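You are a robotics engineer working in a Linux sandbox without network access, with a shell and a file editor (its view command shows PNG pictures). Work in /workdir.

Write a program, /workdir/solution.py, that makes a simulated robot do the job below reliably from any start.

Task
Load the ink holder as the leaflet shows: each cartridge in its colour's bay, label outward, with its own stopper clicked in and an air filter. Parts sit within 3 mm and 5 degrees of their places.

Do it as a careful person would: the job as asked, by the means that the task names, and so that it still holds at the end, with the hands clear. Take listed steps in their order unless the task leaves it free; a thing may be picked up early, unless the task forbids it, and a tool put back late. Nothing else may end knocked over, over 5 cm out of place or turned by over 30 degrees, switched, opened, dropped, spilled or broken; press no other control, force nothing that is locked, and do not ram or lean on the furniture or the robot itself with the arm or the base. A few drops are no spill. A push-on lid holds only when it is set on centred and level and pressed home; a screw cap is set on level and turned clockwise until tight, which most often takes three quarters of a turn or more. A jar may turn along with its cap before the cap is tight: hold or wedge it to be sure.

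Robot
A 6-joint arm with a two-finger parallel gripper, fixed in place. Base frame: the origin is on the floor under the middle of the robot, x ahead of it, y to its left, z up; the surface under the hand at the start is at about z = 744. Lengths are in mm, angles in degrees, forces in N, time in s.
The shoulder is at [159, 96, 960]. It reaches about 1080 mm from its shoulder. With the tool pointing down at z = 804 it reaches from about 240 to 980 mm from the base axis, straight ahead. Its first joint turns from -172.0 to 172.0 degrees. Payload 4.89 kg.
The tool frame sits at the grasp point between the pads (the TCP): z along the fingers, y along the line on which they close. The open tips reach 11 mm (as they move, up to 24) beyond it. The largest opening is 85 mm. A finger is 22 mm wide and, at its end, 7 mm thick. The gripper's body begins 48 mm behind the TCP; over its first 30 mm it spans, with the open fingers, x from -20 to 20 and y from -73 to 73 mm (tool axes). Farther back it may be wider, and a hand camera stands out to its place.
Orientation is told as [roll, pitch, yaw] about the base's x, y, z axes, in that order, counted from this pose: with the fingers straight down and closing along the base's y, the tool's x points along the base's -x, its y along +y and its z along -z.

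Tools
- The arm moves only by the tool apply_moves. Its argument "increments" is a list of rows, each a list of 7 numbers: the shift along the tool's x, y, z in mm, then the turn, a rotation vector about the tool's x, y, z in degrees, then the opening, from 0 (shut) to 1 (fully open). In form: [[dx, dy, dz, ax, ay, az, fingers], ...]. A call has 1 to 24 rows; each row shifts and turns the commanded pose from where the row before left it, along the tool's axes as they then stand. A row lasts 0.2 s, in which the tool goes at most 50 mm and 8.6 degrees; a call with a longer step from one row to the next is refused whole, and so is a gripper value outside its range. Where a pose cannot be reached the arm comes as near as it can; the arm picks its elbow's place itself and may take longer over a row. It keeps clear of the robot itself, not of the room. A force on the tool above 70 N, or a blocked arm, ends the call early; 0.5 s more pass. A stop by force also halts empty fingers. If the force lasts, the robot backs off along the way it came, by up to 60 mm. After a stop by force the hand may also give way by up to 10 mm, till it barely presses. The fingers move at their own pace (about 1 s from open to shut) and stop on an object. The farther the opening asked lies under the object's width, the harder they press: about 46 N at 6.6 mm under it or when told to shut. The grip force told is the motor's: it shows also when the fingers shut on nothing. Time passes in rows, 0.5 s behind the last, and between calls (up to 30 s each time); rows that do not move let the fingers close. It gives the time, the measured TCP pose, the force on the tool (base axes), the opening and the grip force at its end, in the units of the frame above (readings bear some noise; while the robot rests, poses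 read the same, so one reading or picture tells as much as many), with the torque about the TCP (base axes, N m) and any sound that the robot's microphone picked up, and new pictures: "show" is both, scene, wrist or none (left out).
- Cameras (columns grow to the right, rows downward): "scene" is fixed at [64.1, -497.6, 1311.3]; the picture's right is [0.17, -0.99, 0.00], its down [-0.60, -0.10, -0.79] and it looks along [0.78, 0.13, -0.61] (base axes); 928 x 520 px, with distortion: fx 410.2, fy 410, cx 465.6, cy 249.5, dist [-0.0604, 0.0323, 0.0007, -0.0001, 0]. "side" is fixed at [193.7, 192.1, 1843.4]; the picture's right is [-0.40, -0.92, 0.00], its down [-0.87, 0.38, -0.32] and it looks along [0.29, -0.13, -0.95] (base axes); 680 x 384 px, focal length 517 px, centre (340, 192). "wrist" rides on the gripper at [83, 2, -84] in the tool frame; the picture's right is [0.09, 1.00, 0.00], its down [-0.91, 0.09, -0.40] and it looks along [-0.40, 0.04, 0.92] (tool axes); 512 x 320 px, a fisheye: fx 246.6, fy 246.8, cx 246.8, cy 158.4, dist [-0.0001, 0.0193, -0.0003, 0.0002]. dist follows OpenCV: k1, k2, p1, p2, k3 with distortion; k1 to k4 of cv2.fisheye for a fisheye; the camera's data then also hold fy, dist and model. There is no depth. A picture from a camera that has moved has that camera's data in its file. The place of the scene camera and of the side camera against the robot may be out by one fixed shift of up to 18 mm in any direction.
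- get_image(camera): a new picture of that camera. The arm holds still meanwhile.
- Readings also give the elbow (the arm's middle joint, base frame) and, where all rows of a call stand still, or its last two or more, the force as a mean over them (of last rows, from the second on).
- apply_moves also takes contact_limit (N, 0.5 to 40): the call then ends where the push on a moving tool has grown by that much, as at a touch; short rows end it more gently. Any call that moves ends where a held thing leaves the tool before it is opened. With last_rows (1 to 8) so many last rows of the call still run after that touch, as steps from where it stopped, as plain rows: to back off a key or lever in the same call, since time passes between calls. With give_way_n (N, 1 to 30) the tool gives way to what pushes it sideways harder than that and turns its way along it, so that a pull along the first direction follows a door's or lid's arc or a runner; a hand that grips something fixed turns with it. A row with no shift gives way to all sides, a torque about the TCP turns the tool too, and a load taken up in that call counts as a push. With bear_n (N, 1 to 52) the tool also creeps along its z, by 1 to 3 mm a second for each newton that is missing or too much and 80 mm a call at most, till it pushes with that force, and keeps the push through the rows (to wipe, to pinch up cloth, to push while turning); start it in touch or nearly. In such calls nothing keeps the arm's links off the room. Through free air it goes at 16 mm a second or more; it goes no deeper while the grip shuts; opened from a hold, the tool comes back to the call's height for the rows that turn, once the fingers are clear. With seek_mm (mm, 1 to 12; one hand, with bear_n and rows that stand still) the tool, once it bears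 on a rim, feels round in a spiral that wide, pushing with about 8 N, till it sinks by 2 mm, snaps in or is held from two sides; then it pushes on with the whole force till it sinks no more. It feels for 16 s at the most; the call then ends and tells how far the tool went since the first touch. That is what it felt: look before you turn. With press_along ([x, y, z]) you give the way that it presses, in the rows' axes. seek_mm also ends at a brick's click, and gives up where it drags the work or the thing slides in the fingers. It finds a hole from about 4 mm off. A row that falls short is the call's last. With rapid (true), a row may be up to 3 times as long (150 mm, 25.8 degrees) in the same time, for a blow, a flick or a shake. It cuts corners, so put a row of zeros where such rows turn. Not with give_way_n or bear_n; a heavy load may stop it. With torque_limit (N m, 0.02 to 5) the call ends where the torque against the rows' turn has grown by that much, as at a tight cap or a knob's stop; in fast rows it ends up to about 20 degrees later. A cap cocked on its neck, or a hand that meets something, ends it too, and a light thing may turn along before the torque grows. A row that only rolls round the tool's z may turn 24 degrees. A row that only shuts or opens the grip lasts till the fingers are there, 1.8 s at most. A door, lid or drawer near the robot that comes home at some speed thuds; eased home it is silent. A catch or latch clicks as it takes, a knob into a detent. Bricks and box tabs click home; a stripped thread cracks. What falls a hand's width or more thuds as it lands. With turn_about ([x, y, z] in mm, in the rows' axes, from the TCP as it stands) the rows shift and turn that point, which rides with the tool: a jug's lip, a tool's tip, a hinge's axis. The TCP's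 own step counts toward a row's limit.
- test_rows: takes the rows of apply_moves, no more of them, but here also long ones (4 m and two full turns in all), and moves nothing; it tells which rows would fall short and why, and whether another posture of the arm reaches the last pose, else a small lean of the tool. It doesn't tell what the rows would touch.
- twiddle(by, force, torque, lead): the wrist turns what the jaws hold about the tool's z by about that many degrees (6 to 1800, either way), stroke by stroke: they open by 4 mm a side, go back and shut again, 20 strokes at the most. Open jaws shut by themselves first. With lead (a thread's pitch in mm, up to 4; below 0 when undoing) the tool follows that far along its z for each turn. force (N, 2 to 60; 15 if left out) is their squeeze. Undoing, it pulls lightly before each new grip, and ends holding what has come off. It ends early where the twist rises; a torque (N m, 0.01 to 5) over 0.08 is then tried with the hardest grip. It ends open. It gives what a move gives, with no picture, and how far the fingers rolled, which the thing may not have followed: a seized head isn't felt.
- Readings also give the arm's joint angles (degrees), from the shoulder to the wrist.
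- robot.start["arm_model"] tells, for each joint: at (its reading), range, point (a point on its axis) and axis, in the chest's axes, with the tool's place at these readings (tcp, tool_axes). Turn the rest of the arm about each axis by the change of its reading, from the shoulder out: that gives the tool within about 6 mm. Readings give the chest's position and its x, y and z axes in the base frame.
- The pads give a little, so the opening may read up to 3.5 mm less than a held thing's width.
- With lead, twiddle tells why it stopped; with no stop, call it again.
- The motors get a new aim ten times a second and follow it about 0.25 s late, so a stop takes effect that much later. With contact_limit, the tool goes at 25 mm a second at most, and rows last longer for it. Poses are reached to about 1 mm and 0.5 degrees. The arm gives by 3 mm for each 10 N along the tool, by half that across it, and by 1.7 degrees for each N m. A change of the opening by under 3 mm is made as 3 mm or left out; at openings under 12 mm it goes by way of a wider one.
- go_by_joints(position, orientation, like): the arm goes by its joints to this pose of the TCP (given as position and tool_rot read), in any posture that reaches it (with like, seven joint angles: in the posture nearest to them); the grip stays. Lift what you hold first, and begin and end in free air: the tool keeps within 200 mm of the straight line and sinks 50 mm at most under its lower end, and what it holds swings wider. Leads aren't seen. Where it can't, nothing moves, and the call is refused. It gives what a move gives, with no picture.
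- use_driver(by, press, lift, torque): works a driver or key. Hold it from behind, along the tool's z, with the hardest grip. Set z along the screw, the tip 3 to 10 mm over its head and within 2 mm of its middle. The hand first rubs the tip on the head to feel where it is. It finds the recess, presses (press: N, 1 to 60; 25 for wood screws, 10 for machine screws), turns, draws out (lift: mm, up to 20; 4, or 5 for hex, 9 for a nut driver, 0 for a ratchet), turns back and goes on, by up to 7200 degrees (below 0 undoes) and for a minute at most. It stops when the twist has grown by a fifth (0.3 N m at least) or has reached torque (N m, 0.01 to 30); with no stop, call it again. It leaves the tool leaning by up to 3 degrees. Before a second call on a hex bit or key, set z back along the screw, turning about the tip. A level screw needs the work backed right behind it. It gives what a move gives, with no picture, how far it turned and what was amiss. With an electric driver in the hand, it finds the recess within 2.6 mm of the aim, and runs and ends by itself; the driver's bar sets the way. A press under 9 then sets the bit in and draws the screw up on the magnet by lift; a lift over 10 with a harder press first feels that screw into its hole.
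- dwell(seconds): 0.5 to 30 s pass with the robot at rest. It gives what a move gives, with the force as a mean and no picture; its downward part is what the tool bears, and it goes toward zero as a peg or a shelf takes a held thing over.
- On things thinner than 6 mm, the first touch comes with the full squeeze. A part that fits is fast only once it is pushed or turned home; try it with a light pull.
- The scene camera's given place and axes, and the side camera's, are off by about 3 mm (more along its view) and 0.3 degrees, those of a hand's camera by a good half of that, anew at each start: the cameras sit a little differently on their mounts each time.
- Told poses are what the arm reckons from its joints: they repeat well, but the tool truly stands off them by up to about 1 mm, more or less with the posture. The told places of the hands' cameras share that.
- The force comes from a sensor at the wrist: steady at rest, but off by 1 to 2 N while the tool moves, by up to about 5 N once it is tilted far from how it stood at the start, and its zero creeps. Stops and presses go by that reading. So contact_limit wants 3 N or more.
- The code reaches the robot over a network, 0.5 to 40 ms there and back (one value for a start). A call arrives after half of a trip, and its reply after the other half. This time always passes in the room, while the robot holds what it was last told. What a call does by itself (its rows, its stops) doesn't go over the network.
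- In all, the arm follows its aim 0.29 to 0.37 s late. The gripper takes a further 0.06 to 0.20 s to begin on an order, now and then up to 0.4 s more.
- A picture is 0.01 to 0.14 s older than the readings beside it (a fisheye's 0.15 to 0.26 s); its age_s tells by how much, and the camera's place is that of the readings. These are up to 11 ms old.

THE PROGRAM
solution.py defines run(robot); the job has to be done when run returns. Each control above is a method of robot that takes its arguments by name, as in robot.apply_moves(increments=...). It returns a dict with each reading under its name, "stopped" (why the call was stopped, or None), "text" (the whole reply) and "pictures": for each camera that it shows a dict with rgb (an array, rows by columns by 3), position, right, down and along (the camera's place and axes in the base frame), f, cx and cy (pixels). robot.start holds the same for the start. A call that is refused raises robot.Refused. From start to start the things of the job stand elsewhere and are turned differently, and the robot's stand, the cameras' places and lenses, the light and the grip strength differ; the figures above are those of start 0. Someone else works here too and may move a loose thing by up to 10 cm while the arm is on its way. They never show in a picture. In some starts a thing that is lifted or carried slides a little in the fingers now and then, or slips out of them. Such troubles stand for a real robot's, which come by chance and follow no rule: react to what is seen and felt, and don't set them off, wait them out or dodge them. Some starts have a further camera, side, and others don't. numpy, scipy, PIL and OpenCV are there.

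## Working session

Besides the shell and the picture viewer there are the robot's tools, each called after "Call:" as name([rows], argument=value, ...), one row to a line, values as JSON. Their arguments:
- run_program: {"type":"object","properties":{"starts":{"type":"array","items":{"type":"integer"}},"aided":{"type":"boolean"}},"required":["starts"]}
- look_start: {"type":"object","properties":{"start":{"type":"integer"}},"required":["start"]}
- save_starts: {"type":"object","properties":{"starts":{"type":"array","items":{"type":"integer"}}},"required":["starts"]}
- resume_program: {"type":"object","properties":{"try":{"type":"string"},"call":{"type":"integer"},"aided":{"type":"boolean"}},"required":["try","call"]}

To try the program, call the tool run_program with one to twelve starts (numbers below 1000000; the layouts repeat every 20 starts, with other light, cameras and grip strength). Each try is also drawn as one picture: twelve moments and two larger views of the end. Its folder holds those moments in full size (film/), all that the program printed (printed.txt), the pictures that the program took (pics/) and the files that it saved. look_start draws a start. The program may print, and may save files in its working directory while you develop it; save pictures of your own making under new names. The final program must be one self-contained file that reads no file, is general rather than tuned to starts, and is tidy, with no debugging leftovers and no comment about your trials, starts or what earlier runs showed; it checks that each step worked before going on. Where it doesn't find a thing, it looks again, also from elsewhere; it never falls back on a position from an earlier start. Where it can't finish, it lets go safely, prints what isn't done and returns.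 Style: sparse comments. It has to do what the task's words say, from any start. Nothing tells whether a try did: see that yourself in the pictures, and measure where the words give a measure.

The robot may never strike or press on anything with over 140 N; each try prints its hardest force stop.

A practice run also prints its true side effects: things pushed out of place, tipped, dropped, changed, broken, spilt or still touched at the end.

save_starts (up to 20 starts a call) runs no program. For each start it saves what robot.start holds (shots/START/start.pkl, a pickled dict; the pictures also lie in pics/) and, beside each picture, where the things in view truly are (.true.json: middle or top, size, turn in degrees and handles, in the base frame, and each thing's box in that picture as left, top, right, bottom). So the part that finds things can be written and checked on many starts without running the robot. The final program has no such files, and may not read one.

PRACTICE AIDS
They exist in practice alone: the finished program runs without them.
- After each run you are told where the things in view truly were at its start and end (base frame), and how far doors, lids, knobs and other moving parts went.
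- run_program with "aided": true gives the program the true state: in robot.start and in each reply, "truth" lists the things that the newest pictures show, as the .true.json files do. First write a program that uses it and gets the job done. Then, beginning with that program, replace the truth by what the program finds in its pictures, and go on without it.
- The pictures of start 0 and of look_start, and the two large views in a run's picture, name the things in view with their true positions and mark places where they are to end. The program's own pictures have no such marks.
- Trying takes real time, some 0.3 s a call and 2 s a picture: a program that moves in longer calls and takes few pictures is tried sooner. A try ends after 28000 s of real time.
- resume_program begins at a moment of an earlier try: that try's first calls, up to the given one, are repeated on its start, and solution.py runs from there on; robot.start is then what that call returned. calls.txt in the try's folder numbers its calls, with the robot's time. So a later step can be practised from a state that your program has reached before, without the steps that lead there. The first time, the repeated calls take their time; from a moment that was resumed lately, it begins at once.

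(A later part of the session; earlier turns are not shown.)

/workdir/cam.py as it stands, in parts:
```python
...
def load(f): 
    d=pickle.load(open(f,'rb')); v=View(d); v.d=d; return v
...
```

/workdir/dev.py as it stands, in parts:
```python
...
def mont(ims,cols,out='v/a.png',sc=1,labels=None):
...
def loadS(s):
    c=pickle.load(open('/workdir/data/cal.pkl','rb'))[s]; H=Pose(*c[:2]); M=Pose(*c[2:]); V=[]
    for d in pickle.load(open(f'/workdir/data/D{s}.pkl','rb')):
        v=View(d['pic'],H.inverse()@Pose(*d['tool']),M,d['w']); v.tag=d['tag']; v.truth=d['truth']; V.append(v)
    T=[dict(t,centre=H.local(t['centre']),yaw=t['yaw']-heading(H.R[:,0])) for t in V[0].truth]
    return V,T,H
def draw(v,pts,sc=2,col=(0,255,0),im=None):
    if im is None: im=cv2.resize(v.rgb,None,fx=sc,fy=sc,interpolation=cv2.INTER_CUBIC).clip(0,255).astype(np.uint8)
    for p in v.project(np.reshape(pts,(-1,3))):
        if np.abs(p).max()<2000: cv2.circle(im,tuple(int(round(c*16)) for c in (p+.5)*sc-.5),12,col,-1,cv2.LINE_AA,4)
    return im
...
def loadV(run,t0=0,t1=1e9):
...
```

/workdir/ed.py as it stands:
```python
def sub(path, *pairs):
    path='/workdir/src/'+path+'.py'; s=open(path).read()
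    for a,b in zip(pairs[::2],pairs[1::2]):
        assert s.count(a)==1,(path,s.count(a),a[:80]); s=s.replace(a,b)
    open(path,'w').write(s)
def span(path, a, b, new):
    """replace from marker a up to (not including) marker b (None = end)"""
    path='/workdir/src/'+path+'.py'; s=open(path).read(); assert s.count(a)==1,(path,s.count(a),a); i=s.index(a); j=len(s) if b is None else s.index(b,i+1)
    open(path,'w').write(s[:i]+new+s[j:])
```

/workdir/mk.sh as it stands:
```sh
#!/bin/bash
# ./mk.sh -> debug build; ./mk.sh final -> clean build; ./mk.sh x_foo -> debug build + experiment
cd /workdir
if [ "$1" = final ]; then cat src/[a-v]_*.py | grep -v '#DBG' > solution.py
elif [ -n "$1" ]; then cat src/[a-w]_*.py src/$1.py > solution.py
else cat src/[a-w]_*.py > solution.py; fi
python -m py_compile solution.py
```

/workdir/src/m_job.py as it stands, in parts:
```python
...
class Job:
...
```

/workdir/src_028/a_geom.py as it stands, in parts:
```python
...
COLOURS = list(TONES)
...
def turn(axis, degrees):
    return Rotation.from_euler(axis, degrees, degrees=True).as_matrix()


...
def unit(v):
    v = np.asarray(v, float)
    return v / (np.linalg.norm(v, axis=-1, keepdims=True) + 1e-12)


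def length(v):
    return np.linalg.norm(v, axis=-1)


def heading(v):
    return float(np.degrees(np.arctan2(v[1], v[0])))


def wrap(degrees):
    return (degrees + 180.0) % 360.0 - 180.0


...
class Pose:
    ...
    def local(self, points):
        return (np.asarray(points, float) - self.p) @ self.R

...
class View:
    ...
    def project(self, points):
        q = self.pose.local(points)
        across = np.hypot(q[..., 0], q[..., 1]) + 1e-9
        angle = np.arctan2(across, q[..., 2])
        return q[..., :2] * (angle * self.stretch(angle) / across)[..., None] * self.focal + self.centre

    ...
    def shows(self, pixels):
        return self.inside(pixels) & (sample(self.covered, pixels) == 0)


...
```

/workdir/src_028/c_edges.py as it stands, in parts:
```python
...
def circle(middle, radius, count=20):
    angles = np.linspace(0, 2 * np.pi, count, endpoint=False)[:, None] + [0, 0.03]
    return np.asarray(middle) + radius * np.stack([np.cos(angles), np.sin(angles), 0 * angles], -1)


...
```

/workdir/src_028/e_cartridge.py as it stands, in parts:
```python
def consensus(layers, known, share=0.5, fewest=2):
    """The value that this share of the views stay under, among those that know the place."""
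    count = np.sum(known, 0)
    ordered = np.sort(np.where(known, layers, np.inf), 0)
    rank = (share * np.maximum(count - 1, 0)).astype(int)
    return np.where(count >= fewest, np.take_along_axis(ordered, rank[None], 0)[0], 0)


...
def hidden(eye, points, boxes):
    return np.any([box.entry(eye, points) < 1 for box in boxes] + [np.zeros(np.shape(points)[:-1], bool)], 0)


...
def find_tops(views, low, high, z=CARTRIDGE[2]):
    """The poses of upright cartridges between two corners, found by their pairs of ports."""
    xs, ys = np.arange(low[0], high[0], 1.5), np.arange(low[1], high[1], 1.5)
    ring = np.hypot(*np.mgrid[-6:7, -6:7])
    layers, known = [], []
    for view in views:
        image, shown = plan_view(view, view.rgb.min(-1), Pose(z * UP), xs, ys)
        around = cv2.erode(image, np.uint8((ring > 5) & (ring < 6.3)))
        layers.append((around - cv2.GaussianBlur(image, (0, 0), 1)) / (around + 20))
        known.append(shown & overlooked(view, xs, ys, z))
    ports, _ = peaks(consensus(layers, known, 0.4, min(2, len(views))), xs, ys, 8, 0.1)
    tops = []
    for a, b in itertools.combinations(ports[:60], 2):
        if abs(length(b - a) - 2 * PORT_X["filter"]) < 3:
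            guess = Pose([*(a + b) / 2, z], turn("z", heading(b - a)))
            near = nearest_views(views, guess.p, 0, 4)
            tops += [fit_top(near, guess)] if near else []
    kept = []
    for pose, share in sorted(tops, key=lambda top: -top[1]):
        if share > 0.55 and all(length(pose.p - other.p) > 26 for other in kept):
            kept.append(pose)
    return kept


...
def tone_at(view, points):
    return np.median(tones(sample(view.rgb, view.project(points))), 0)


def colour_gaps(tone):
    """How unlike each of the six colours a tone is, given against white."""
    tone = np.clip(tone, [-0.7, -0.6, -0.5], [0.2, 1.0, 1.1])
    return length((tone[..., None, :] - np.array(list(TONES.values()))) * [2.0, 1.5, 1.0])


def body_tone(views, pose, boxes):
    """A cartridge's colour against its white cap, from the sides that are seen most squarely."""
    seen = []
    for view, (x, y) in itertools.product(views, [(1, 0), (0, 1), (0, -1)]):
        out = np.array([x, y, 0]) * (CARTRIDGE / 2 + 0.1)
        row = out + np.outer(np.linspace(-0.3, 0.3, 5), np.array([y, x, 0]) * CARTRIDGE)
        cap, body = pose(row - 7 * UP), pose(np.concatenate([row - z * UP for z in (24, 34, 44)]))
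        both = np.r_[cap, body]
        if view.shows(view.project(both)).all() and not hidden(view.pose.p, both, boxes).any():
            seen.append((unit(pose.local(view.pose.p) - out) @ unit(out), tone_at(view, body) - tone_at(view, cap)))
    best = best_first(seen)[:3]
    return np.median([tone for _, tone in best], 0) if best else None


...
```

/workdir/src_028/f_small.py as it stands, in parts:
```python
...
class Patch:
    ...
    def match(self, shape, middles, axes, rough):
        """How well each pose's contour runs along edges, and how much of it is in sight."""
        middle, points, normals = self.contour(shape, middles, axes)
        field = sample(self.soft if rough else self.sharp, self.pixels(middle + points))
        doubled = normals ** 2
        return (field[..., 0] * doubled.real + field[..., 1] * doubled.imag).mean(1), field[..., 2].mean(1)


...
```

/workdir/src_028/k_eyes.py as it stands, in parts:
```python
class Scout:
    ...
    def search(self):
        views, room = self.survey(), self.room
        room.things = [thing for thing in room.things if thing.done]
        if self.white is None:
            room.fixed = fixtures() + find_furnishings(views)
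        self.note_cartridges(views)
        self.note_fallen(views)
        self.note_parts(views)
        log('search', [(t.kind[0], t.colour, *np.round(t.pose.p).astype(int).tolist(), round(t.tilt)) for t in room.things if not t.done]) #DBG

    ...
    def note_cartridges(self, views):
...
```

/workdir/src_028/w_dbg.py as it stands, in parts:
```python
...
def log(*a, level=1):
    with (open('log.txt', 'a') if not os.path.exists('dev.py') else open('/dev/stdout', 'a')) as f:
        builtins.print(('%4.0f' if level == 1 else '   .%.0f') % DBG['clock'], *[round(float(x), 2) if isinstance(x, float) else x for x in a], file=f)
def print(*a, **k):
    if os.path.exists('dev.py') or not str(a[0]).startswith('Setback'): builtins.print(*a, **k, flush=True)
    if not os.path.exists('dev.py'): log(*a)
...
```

```bash
cd /workdir && export OMP_NUM_THREADS=1 && sed -n 60,80p dev.py && python - <<'EOF'
from ed import *
sub('e_cartridge','''        both = np.r_[cap, body]
        if view.shows(view.project(both)).all() and not hidden(view.pose.p, both, boxes).any():
            seen.append((unit(pose.local(view.pose.p) - out) @ unit(out), tone_at(view, body) - tone_at(view, cap)))
''','''        both, facing = np.r_[cap, body], unit(pose.local(view.pose.p) - out) @ unit(out)
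        if facing > 0.2 and view.shows(view.project(both)).all() and not hidden(view.pose.p, both, boxes).any():
            seen.append((facing, tone_at(view, body) - tone_at(view, cap)))
''')
EOF
cat > /tmp/c.py <<'EOF'
import sys; sys.path.insert(0,'/workdir')
from dev import *
import dev
dev.log=lambda *a,**k:None
class FakeRobot: pass
def go(name,S):
    r=FakeRobot(); r.start=pickle.load(open(f'shots/0/start.pkl','rb')); job=Job(r); room=job.room
    job.scout.views_of=lambda *a:[]
    job.scout.note_cartridges(S)
    print(name,' '.join('%s:%s'%(t.colour and t.colour[:2], 'NONE' if t.tone is None else '%.2f/%.2f'%tuple(np.sort(colour_gaps(t.tone))[:2])) for t in sorted(room.things,key=lambda t:str(t.colour))))
if sys.argv[1]=='old':
  for s in range(20):
    V,T,H=loadS(s); go(s,[v for v in V if v.tag=='survey'])
else:
  for d in sorted(glob.glob('runs/02[48]_start*')):
    go(d[-3:],loadV(d[5:],0,112)[7:28])
EOF
(python /tmp/c.py old > /tmp/o1.txt 2>&1 & python /tmp/c.py new > /tmp/o2.txt 2>&1; wait); cat /tmp/o1.txt /tmp/o2.txt
```

```text
    d=f'/workdir/runs/{run}'; out=[]
    files=sorted(glob.glob(d+'/pics/*_wrist.png'),key=lambda f:int(os.path.basename(f).split('_')[0]))
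    L=pickle.load(open(d+'/V.pkl','rb')); files=files[len(files)-len(L):] if len(files)>=len(L) else None
    for k,e in enumerate(L):
        if not t0<=e['clock']<=t1: continue
        f=files[k] if files else d+'/pics/%03d_wrist.png'%e['call']
        if not os.path.exists(f): continue
        v=View(dict(e['pic'],rgb=cv2.imread(f)[:,:,::-1]),Pose(*e['tool']),Pose(*e['mount']),e['w']); v.clock=e['clock']; v.call=e['call']; v.truth=e['truth']; v.mount=Pose(*e['mount']); v.base=Pose(*e['base']); v.file=f; out.append(v)
    return out
0 bl:0.26/0.75 cy:0.37/0.98 gr:0.10/0.77 ma:0.45/1.10 or:0.12/0.96 ye:0.06/0.81
1 bl:0.49/0.53 cy:0.10/0.95 gr:0.05/0.77 ma:0.03/1.39 or:0.55/0.91 ye:0.17/0.85
2 bl:0.46/0.50 cy:0.06/0.98 gr:0.08/0.76 ma:0.02/1.39 or:0.32/0.85
3 bl:0.29/0.88 cy:0.14/0.96 gr:0.03/0.83 ma:0.00/1.39 or:0.28/0.80 ye:0.19/0.88
4 bl:0.22/0.99 cy:0.15/1.02 gr:0.03/0.80 ma:0.01/1.39 or:0.49/1.07 ye:0.20/0.87
5 bl:0.23/1.00 cy:0.40/0.71 gr:0.06/0.76 ma:0.06/1.39 or:0.45/0.98 ye:0.27/0.89
6 bl:0.29/0.88 cy:0.12/0.98 gr:0.14/0.89 ma:0.04/1.39 or:0.44/0.89 ye:0.07/0.88
7 bl:0.22/0.86 cy:0.07/0.96 gr:0.06/0.77 ma:0.05/1.39 or:0.16/0.83 ye:0.07/0.83
8 bl:0.43/0.53 cy:0.15/1.02 gr:0.03/0.79 ma:0.01/1.39 or:0.38/0.86 ye:0.39/0.89
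9 bl:0.33/1.03 cy:0.09/0.99 gr:0.03/0.83 ma:0.09/1.39 or:0.48/0.97 ye:0.09/0.89
10 bl:0.42/0.68 cy:0.07/0.94 gr:0.07/0.85 ma:0.10/1.39 or:0.19/0.99 ye:0.13/0.77
11 bl:0.22/0.90 gr:0.06/0.77 ma:0.64/0.97 or:0.12/0.94 ye:0.06/0.81
12 bl:0.38/0.98 cy:0.24/0.79 gr:0.10/0.72 ma:0.15/1.31 or:0.36/0.76 ye:0.03/0.90
13 bl:0.36/0.59 cy:0.25/0.80 gr:0.11/0.74 ma:0.02/1.39 or:0.34/1.12 ye:0.20/0.82
14 bl:0.29/0.90 cy:0.48/0.52 gr:0.09/0.73 ma:0.16/1.38 or:0.45/1.08 ye:0.14/0.77
15 bl:0.27/0.80 cy:0.17/0.92 gr:0.04/0.79 ma:0.58/1.02 or:0.31/1.02 ye:0.07/0.82
16 bl:0.34/0.83 cy:0.13/1.01 gr:0.06/0.78 ma:0.01/1.39 or:0.24/0.68 ye:0.35/0.91
17 bl:0.30/0.97 cy:0.06/0.95 ma:0.03/1.39 or:0.35/1.05 ye:0.13/0.76
18 bl:0.30/0.89 cy:0.09/0.98 gr:0.03/0.80 ma:0.06/1.36 or:0.46/0.92 ye:0.31/0.91
19 bl:0.30/0.98 cy:0.14/0.97 gr:0.14/0.91 ma:0.09/1.33 or:0.38/0.77 ye:0.06/0.92
240 bl:0.25/0.88 cy:0.11/1.00 gr:0.26/0.56 ma:0.78/0.84 or:0.38/0.91 ye:0.04/0.85
300 bl:0.29/0.97 cy:0.14/0.99 gr:0.09/0.82 ma:0.71/0.91 or:0.42/1.11 ye:0.17/0.77
303 bl:0.27/0.95 cy:0.05/0.96 gr:0.06/0.84 ma:0.02/1.39 or:0.02/0.87 ye:0.20/0.85
304 bl:0.31/0.89 cy:0.15/1.02 gr:0.04/0.78 ma:0.11/1.39 or:0.39/0.88 ye:0.38/0.98
305 bl:0.20/0.99 cy:0.18/0.84 gr:0.03/0.80 ma:0.06/1.37 or:0.14/0.98 ye:0.14/0.83
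306 bl:0.51/0.57 cy:0.05/0.98 gr:0.03/0.83 ma:0.07/1.39 or:0.45/1.04 ye:0.14/0.85
308 bl:0.32/0.84 cy:0.15/1.00 gr:0.02/0.80 ma:0.02/1.39 or:0.50/0.97 ye:0.12/0.88
309 bl:0.30/1.00 cy:0.07/0.97 gr:0.03/0.82 ma:0.05/1.39 or:0.06/0.83 ye:0.34/0.89
314 bl:0.25/0.94 cy:0.22/0.79 gr:0.06/0.77 ma:0.33/1.29 or:0.14/1.00 ye:0.20/0.85
317 bl:0.29/0.93 cy:0.05/0.98 gr:0.04/0.79 ma:0.03/1.39 or:0.29/0.91 ye:0.12/0.78
318 bl:0.31/0.81 cy:0.11/0.96 gr:0.07/0.76 ma:0.03/1.39 or:0.38/0.89 ye:0.33/0.91
319 bl:0.30/1.01 cy:0.02/0.96 gr:0.05/0.77 ma:0.00/1.39 or:0.35/0.88 ye:0.00/0.86
320 bl:0.31/0.99 cy:0.17/1.03 gr:0.09/0.83 ma:0.82/0.85 or:0.59/1.06 ye:0.31/0.91
321 bl:0.31/0.66 cy:0.10/0.98 gr:0.05/0.77 ma:0.03/1.39 or:0.19/0.75 ye:0.04/0.86
322 bl:0.33/0.73 cy:0.12/0.92 gr:0.04/0.79 ma:0.07/1.39 or:0.29/1.02 ye:0.11/0.82
323 bl:0.20/0.83 cy:0.09/0.94 gr:0.05/0.84 ma:0.18/1.32 or:0.18/0.82 ye:0.10/0.90
326 bl:0.44/0.64 cy:0.07/0.98 gr:0.10/0.87 ma:0.04/1.39 or:0.50/1.10 ye:0.15/0.80
331 bl:0.46/0.50 cy:0.46/0.55 gr:0.04/0.78 ma:0.46/1.13 or:0.14/0.75 ye:0.11/0.89
332 bl:0.42/0.97 cy:0.11/0.93 gr:0.05/0.78 ma:0.01/1.39 or:0.13/0.92 ye:0.06/0.81
333 bl:0.41/0.59 cy:0.40/0.64 gr:0.01/0.81 ma:0.01/1.39 or:0.41/1.00 ye:0.06/0.82
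336 bl:0.27/0.73 cy:0.15/0.93 gr:0.03/0.79 ma:0.06/1.39 or:0.16/0.96 ye:0.18/0.82
337 bl:0.26/0.91 cy:0.01/0.96 ma:0.01/1.39 or:0.19/0.90 ye:0.15/0.82
340 bl:0.24/0.91 cy:0.00/0.96 gr:0.14/0.92 ma:0.79/0.83 or:0.12/0.88 ye:0.06/0.87
360 bl:0.22/0.93 cy:0.13/1.00 gr:0.41/0.47 ma:0.75/0.85 or:0.16/0.84 ye:0.02/0.87
```

```bash
cd /workdir && export OMP_NUM_THREADS=1 && grep -n "^BENCH" src/*.py; grep -E " search" runs/028_start337/log.txt runs/024_start317/log.txt | cut -c1-330; for d in runs/02[348]_start*; do echo -n "$(basename $d | cut -c10-):$(grep -m1 ' search' $d/log.txt | grep -o "('c'" | wc -l),$(grep -m1 ' search' $d/log.txt | grep -o "('f'" | wc -l),$(grep -m1 ' search' $d/log.txt | grep -o "('s'" | wc -l) "; done; echo; cat > /tmp/c.py <<'EOF'
import sys; sys.path.insert(0,'/workdir')
from dev import *
S=loadV('028_start337',0,112)[7:28]
p=np.array([3,489,95.])
near=sorted(S,key=lambda v:length(v.pose.p-p))[:4]
for v in near: print(v.pose.p,v.project(p),v.shows(v.project(circle(p,20,6)[:,0])))
mont([draw(v,circle(p,20,12)[:,0],1) for v in near],2)
EOF
python /tmp/c.py
```

```text
src/a_geom.py:30:BENCH = (-262, -620), (300, 590)
runs/028_start337/log.txt: 108 search [('c', 'yellow', -151, 147, 95, 0), ('c', 'black', 47, 335, 95, 0), ('c', 'orange', -10, 219, 95, 0), ('c', 'cyan', 115, 135, 95, 0), ('c', 'grey', -217, 209, 95, 0), ('s', 'cyan', 156, -209, 8, 90), ('s', 'magenta', -150, -183, 8, 90), ('f', None, 137, -328, 18, 0), ('s', 'orange', -75, -18
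runs/028_start337/log.txt: 530 search [('c', 'yellow', -150, 147, 95, 0), ('c', 'orange', -10, 219, 95, 0), ('c', 'magenta', -217, 209, 95, 0), ('c', 'grey', 3, 488, 95, 0), ('f', None, -173, -266, 18, 0), ('f', None, 137, -328, 18, 0), ('s', 'cyan', -155, 347, 8, 90), ('s', 'orange', -75, -186, 8, 90), ('s', 'magenta', -150, -1
runs/024_start317/log.txt: 106 search [('c', 'magenta', -218, 209, 95, 0), ('c', 'yellow', -151, 146, 95, 0), ('c', 'orange', -10, 219, 95, 0), ('c', 'cyan', 114, 136, 95, 0), ('c', 'black', 45, 335, 95, 0), ('c', 'grey', 2, 488, 95, 0), ('f', None, -172, -267, 20, 0), ('f', None, -166, -369, 20, 0), ('f', None, 84, 57, 20, 0), 
runs/024_start317/log.txt:1424 search [('s', 'grey', -147, -98, 7, 180)]
236:6,6,6 240:6,5,6 241:6,6,6 242:6,6,6 247:6,6,6 248:6,6,6 250:6,6,6 251:6,6,6 252:6,6,6 253:6,5,6 255:6,6,5 256:6,6,6 240:6,5,6 300:6,6,6 303:6,6,6 304:6,6,6 305:6,6,6 306:6,6,6 308:6,6,6 309:6,6,6 314:6,6,6 317:6,6,6 318:6,6,6 319:6,6,6 320:6,5,6 321:6,6,6 322:6,6,6 323:6,6,6 326:6,6,6 331:6,6,6 332:6,6,6 333:6,6,6 336:6,5,6 337:5,6,6 340:6,6,6 360:6,6,6 
[ 54.6  440.16 315.16] [333.17 -22.16] [False False False False False False]
[-77.66 404.66 328.25] [343.24 165.6 ] [ True  True  True  True  True  True]
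[ 55.4  294.9  313.83] [474.27  14.79] [ True False False False False  True]
[-232.38  440.49  327.74] [288.57 277.54] [False False False  True False False]
```

View /workdir/v/a.png

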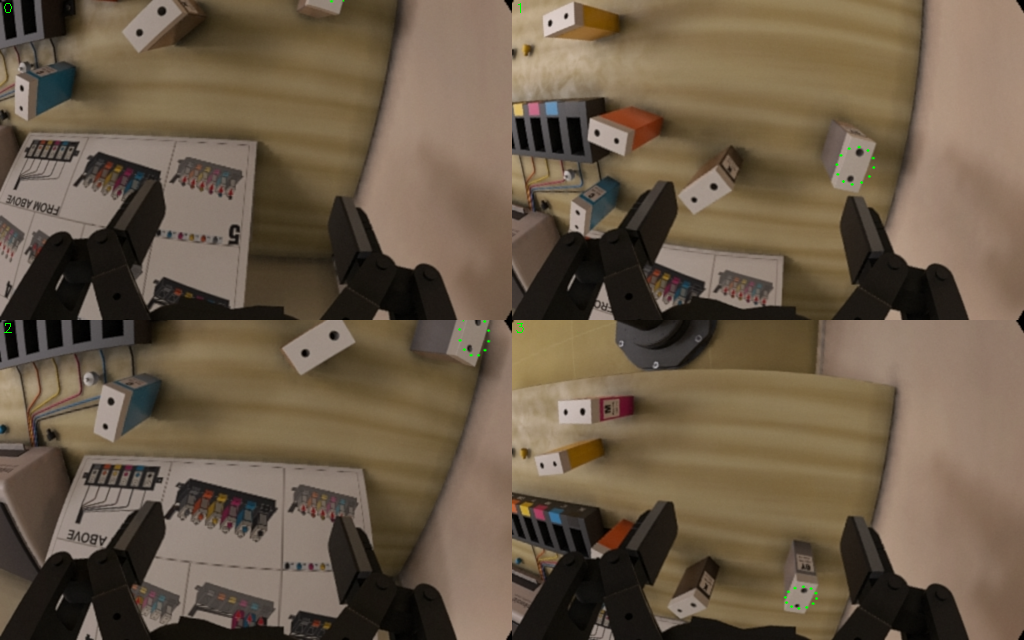

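```bash
cd /workdir && export OMP_NUM_THREADS=1 && grep -n "consensus(" src/*.py && python - <<'EOF'
from ed import *
sub('e_cartridge','consensus(layers, known, 0.4, min(2, len(views)))','consensus(layers, known, 0.4, fewest=1)')
EOF
cat > /tmp/c.py <<'EOF'
import sys; sys.path.insert(0,'/workdir')
from dev import *
import dev
dev.log=lambda *a,**k:None
class FakeRobot: pass
def go(name,S,lay):
    r=FakeRobot(); r.start=pickle.load(open(f'shots/0/start.pkl','rb')); job=Job(r); room=job.room
    job.scout.views_of=lambda *a:[]
    t0=time.time(); job.scout.note_cartridges(S); T=[t for t in loadS(lay)[1] if 'cartridge' in t['name']]
    ok=[any(length(q['centre'][:2]-t.pose.p[:2])<6 and q['name'].startswith(str(t.colour)) and abs(wrap(heading(t.pose.R[:,0])-q['yaw']-90))<5 for q in T) for t in room.things]
    print(name,sum(ok),len(ok),'%.0fs'%(time.time()-t0),[(t.colour,t.pose.p) for t,o in zip(room.things,ok) if not o],end=' | ')
if sys.argv[1]=='old':
  for s in range(20):
    V,T,H=loadS(s); go(s,[v for v in V if v.tag=='survey'],s)
else:
  for d in sorted(glob.glob('runs/02[348]_start*')):
    go(d[-3:],loadV(d[5:],0,112)[7:28],int(d[-3:])%20)
EOF
(python /tmp/c.py old > /tmp/o1.txt 2>&1 & python /tmp/c.py new > /tmp/o2.txt 2>&1; wait); cat /tmp/o1.txt; echo; cat /tmp/o2.txt; echo
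cat > /tmp/d.py <<'EOF'
import sys; sys.path.insert(0,'/workdir')
from dev import *
import re
for d in sorted(glob.glob('runs/02[48]_start*')):
    out=[]
    for l in open(d+'/log.txt'):
        m=re.match(r' *(\d+) inspect True cartridge (\w+) \[([^]]*)\] tilt 0 head (-?\d+)',l)
        if m:
            p=np.array(m[3].split(),float); t=int(m[1])
            if p[2]>100: continue
            V=loadV(d[5:],t-14,t+1)[-2:]
            tone=body_tone(V,Pose(p,turn('z',int(m[4]))),[])
            if tone is None: out.append(m[2][:2]+':NONE'); continue
            g=colour_gaps(tone); k=COLOURS.index(m[2])
            out.append('%s:%.2f/%.2f'%(m[2][:2],g[k],np.delete(g,k).min()))
    print(d[-3:],*out)
EOF
python /tmp/d.py
```

```text
src/e_cartridge.py:3:def consensus(layers, known, share=0.5, fewest=2):
src/e_cartridge.py:91:    ports, _ = peaks(consensus(layers, known, 0.4, min(2, len(views))), xs, ys, 8, 0.1)
src/f_small.py:20:    return consensus(layers, known, 0.6, min(2, len(layers)))
src/g_room.py:12:    strength = np.float32(consensus(layers, known, 0.4))
src/g_tumbled.py:73:        places, _ = peaks(ndimage.gaussian_filter(consensus(layers, known, 0.3), 4), xs, ys, 40, 0.1)
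0 6 6 1s [] | 1 6 6 1s [] | 2 6 6 1s [] | 3 6 6 2s [] | 4 6 6 1s [] | 5 6 6 1s [] | 6 6 6 1s [] | 7 6 6 1s [] | 8 6 6 1s [] | 9 6 6 1s [] | 10 6 6 1s [] | 11 6 6 1s [] | 12 6 6 1s [] | 13 6 6 1s [] | 14 6 6 1s [] | 15 6 6 1s [] | 16 6 6 1s [] | 17 6 6 1s [] | 18 6 6 1s [] | 19 6 6 1s [] | 
236 6 6 2s [] | 240 6 6 2s [] | 241 6 6 1s [] | 242 6 6 1s [] | 247 6 6 2s [] | 248 6 6 2s [] | 250 6 6 1s [] | 251 6 6 2s [] | 252 6 6 1s [] | 253 6 6 1s [] | 255 6 6 1s [] | 256 6 6 1s [] | 240 6 6 1s [] | 300 6 6 1s [] | 303 6 6 1s [] | 304 6 6 1s [] | 305 6 6 2s [] | 306 6 6 1s [] | 308 6 6 2s [] | 309 6 6 2s [] | 314 6 6 2s [] | 317 6 6 1s [] | 318 6 6 1s [] | 319 6 6 1s [] | 320 6 6 2s [] | 321 6 6 1s [] | 322 6 6 1s [] | 323 6 6 1s [] | 326 6 6 1s [] | 331 6 6 1s [] | 332 6 6 1s [] | 333 6 6 1s [] | 336 6 6 1s [] | 337 6 6 1s [] | 340 6 6 1s [] | 360 6 6 1s [] | 
240 bl:0.52/0.48 bl:0.55/0.41 cy:0.40/0.62 ma:0.47/1.06 ma:0.46/1.13 ye:0.25/0.90 ye:0.24/0.87 or:0.31/0.78 gr:0.05/0.84
300 bl:0.69/0.30 cy:0.35/0.71 ma:0.29/1.24 ye:0.21/0.84 or:0.42/0.99 gr:0.06/0.85
303 bl:0.44/0.52 cy:0.49/0.53 ma:0.37/1.22 ye:0.14/0.87 or:0.18/0.81 or:0.48/0.84 gr:0.08/0.84
304 bl:0.39/1.04 cy:0.14/0.99 ma:0.35/1.08 ye:0.08/0.88 or:0.34/0.67 gr:0.12/0.91
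305 bl:0.66/0.28 cy:0.52/0.50 ma:0.30/1.30 ye:0.34/0.84 or:0.47/0.99 gr:0.13/0.93
306 bl:0.55/0.46 cy:0.45/0.59 ma:0.33/1.16 ye:0.05/0.83 ye:0.15/0.86 or:0.37/0.79 gr:0.07/0.85
308 bl:0.59/0.40 cy:0.59/0.44 ma:0.21/1.19 ye:0.27/0.95 or:0.29/0.58 gr:0.11/0.87
309 bl:0.39/0.63 cy:0.37/0.61 ma:0.77/0.84 ye:0.53/0.78 or:0.61/0.81 gr:0.14/0.92
314 bl:0.52/0.47 cy:0.71/0.38 ma:0.47/1.15 ye:0.36/0.84 or:0.36/0.97 gr:0.13/0.70
317 bl:0.62/0.49 cy:0.24/0.81 ma:0.31/1.23 ye:0.13/0.85 or:0.24/0.87 gr:0.06/0.81
318 bl:0.60/0.51 cy:0.31/0.70 ma:0.11/1.31 ye:0.05/0.87 or:0.13/0.75 gr:0.08/0.83
319 bl:0.48/0.50 cy:0.41/0.59 ma:0.50/1.10 ye:0.34/0.90 or:0.14/0.81 gr:0.08/0.87 gr:0.04/0.80
320 bl:0.56/0.47 cy:0.36/0.69 ma:0.47/1.02 ye:0.09/0.89 or:0.29/0.61 gr:0.11/0.91
321 bl:0.81/0.18 cy:0.53/0.53 ma:0.67/0.97 ye:0.35/0.92 or:0.46/0.81 gr:0.07/0.84 gr:0.05/0.82
322 bl:0.45/0.64 cy:0.35/0.68 ma:0.36/1.26 ye:0.44/0.86 or:0.44/1.01 gr:0.08/0.84
323 bl:0.43/0.53 cy:0.60/0.45 ma:0.44/1.13 ye:0.23/0.92 or:0.38/0.79 or:0.63/0.78 gr:0.08/0.85
326 bl:0.49/0.57 cy:0.46/0.58 ma:0.15/1.34 ye:0.14/0.80 or:0.26/0.79 gr:0.07/0.86 gr:0.05/0.83 gr:0.06/0.77
331 bl:0.51/0.45 cy:0.56/0.46 ma:0.71/0.91 ye:0.26/0.90 or:0.38/0.75 gr:0.04/0.80
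332 bl:0.47/0.69 cy:0.42/0.60 ma:0.44/1.17 ye:0.33/0.86 or:0.33/0.91 gr:0.18/0.96
333 bl:0.77/0.29 cy:0.49/0.57 ma:0.23/1.30 ye:0.29/0.90 ye:0.07/0.83 or:0.07/0.83 gr:0.06/0.84
336 bl:0.46/0.64 cy:0.33/0.69 ma:0.77/0.85 ye:0.20/0.87 or:0.42/0.96 gr:0.09/0.88
337 bl:0.61/0.41 cy:0.21/0.80 ma:0.57/1.05 ye:0.26/0.86 or:0.58/0.90 gr:0.05/0.79
340 bl:0.57/0.41 bl:0.38/0.64 cy:0.47/0.55 ma:0.53/1.05 ma:0.42/1.13 ye:0.28/0.89 or:0.50/0.86 gr:0.08/0.85
360 bl:0.46/0.50 cy:0.44/0.57 ma:0.45/1.13 ye:0.26/0.89 or:0.22/0.80 gr:0.05/0.83
```

```bash
cd /workdir && export OMP_NUM_THREADS=1
./mk.sh final && python lint.py; wc -l solution.py; grep -n -i -E "log\(|dbg|pickle|open\(|truth" solution.py; grep -n "#" solution.py; sed -n 1,60p solution.py
```

```text
unused global []
1952 solution.py
426:        image = np.log(image + 0.03)
587:    r, g, b = np.moveaxis(np.log(rgb + 8.0), -1, 0)
811:        image = np.log(cv2.GaussianBlur(image, (0, 0), 1.5) + 2)
16:# In the leaflet's order, which is also that of the bays from left to right; see tones() for the figures.
22:# Holder frame: origin on the table under its middle, x to its back, y to the left.
32:# Cartridge frame: origin in the middle of its top, label towards -x.
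"""Loads the ink holder as the leaflet shows: cartridges, then air filters, then stoppers."""
import contextlib
import functools
import itertools
import re

import cv2
import numpy as np
from scipy import ndimage
from scipy.optimize import linear_sum_assignment
from scipy.spatial.transform import Rotation

UP = np.array([0.0, 0.0, 1.0])
DOWNWARD = np.diag([-1.0, 1.0, -1.0])

# In the leaflet's order, which is also that of the bays from left to right; see tones() for the figures.
TONES = {"black": (-0.62, 0.0, -0.03), "cyan": (-0.3, -0.6, -0.33), "magenta": (-0.3, 1.0, -0.5),
         "yellow": (-0.3, 0.14, 1.1), "orange": (-0.33, 0.68, 0.8), "grey": (-0.21, 0.0, -0.05)}
COLOURS = list(TONES)
STEPS = ("cartridge", "filter", "stopper")

# Holder frame: origin on the table under its middle, x to its back, y to the left.
HOLDER = np.array([91.0, 290.0, 45.7])
BAY = np.array([57.3, 29.2])
BAY_X = 6.0
BAY_Y = 47.0 * (2.5 - np.arange(6))
BAY_FLOOR = 12.0
TAB = np.array([19.0, 28.4])
TAB_X = -36.2
BENCH = (-262, -620), (300, 590)

# Cartridge frame: origin in the middle of its top, label towards -x.
CARTRIDGE = np.array([56.0, 28.0, 95.0])
CAP = 14.0
SEATED_Z = BAY_FLOOR + CARTRIDGE[2]
PORT_X = {"stopper": -14.5, "filter": 14.5}
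PORT_RADIUS = {"stopper": 4.35, "filter": 3.6}


class Setback(Exception):
    """A step did not work out."""


def turn(axis, degrees):
    return Rotation.from_euler(axis, degrees, degrees=True).as_matrix()


def from_rotvec(degrees):
    return cv2.Rodrigues(np.radians(np.asarray(degrees, float)))[0]


def to_rotvec(matrix):
    return Rotation.from_matrix(matrix).as_rotvec(degrees=True)


def unit(v):
    v = np.asarray(v, float)
    return v / (np.linalg.norm(v, axis=-1, keepdims=True) + 1e-12)
```

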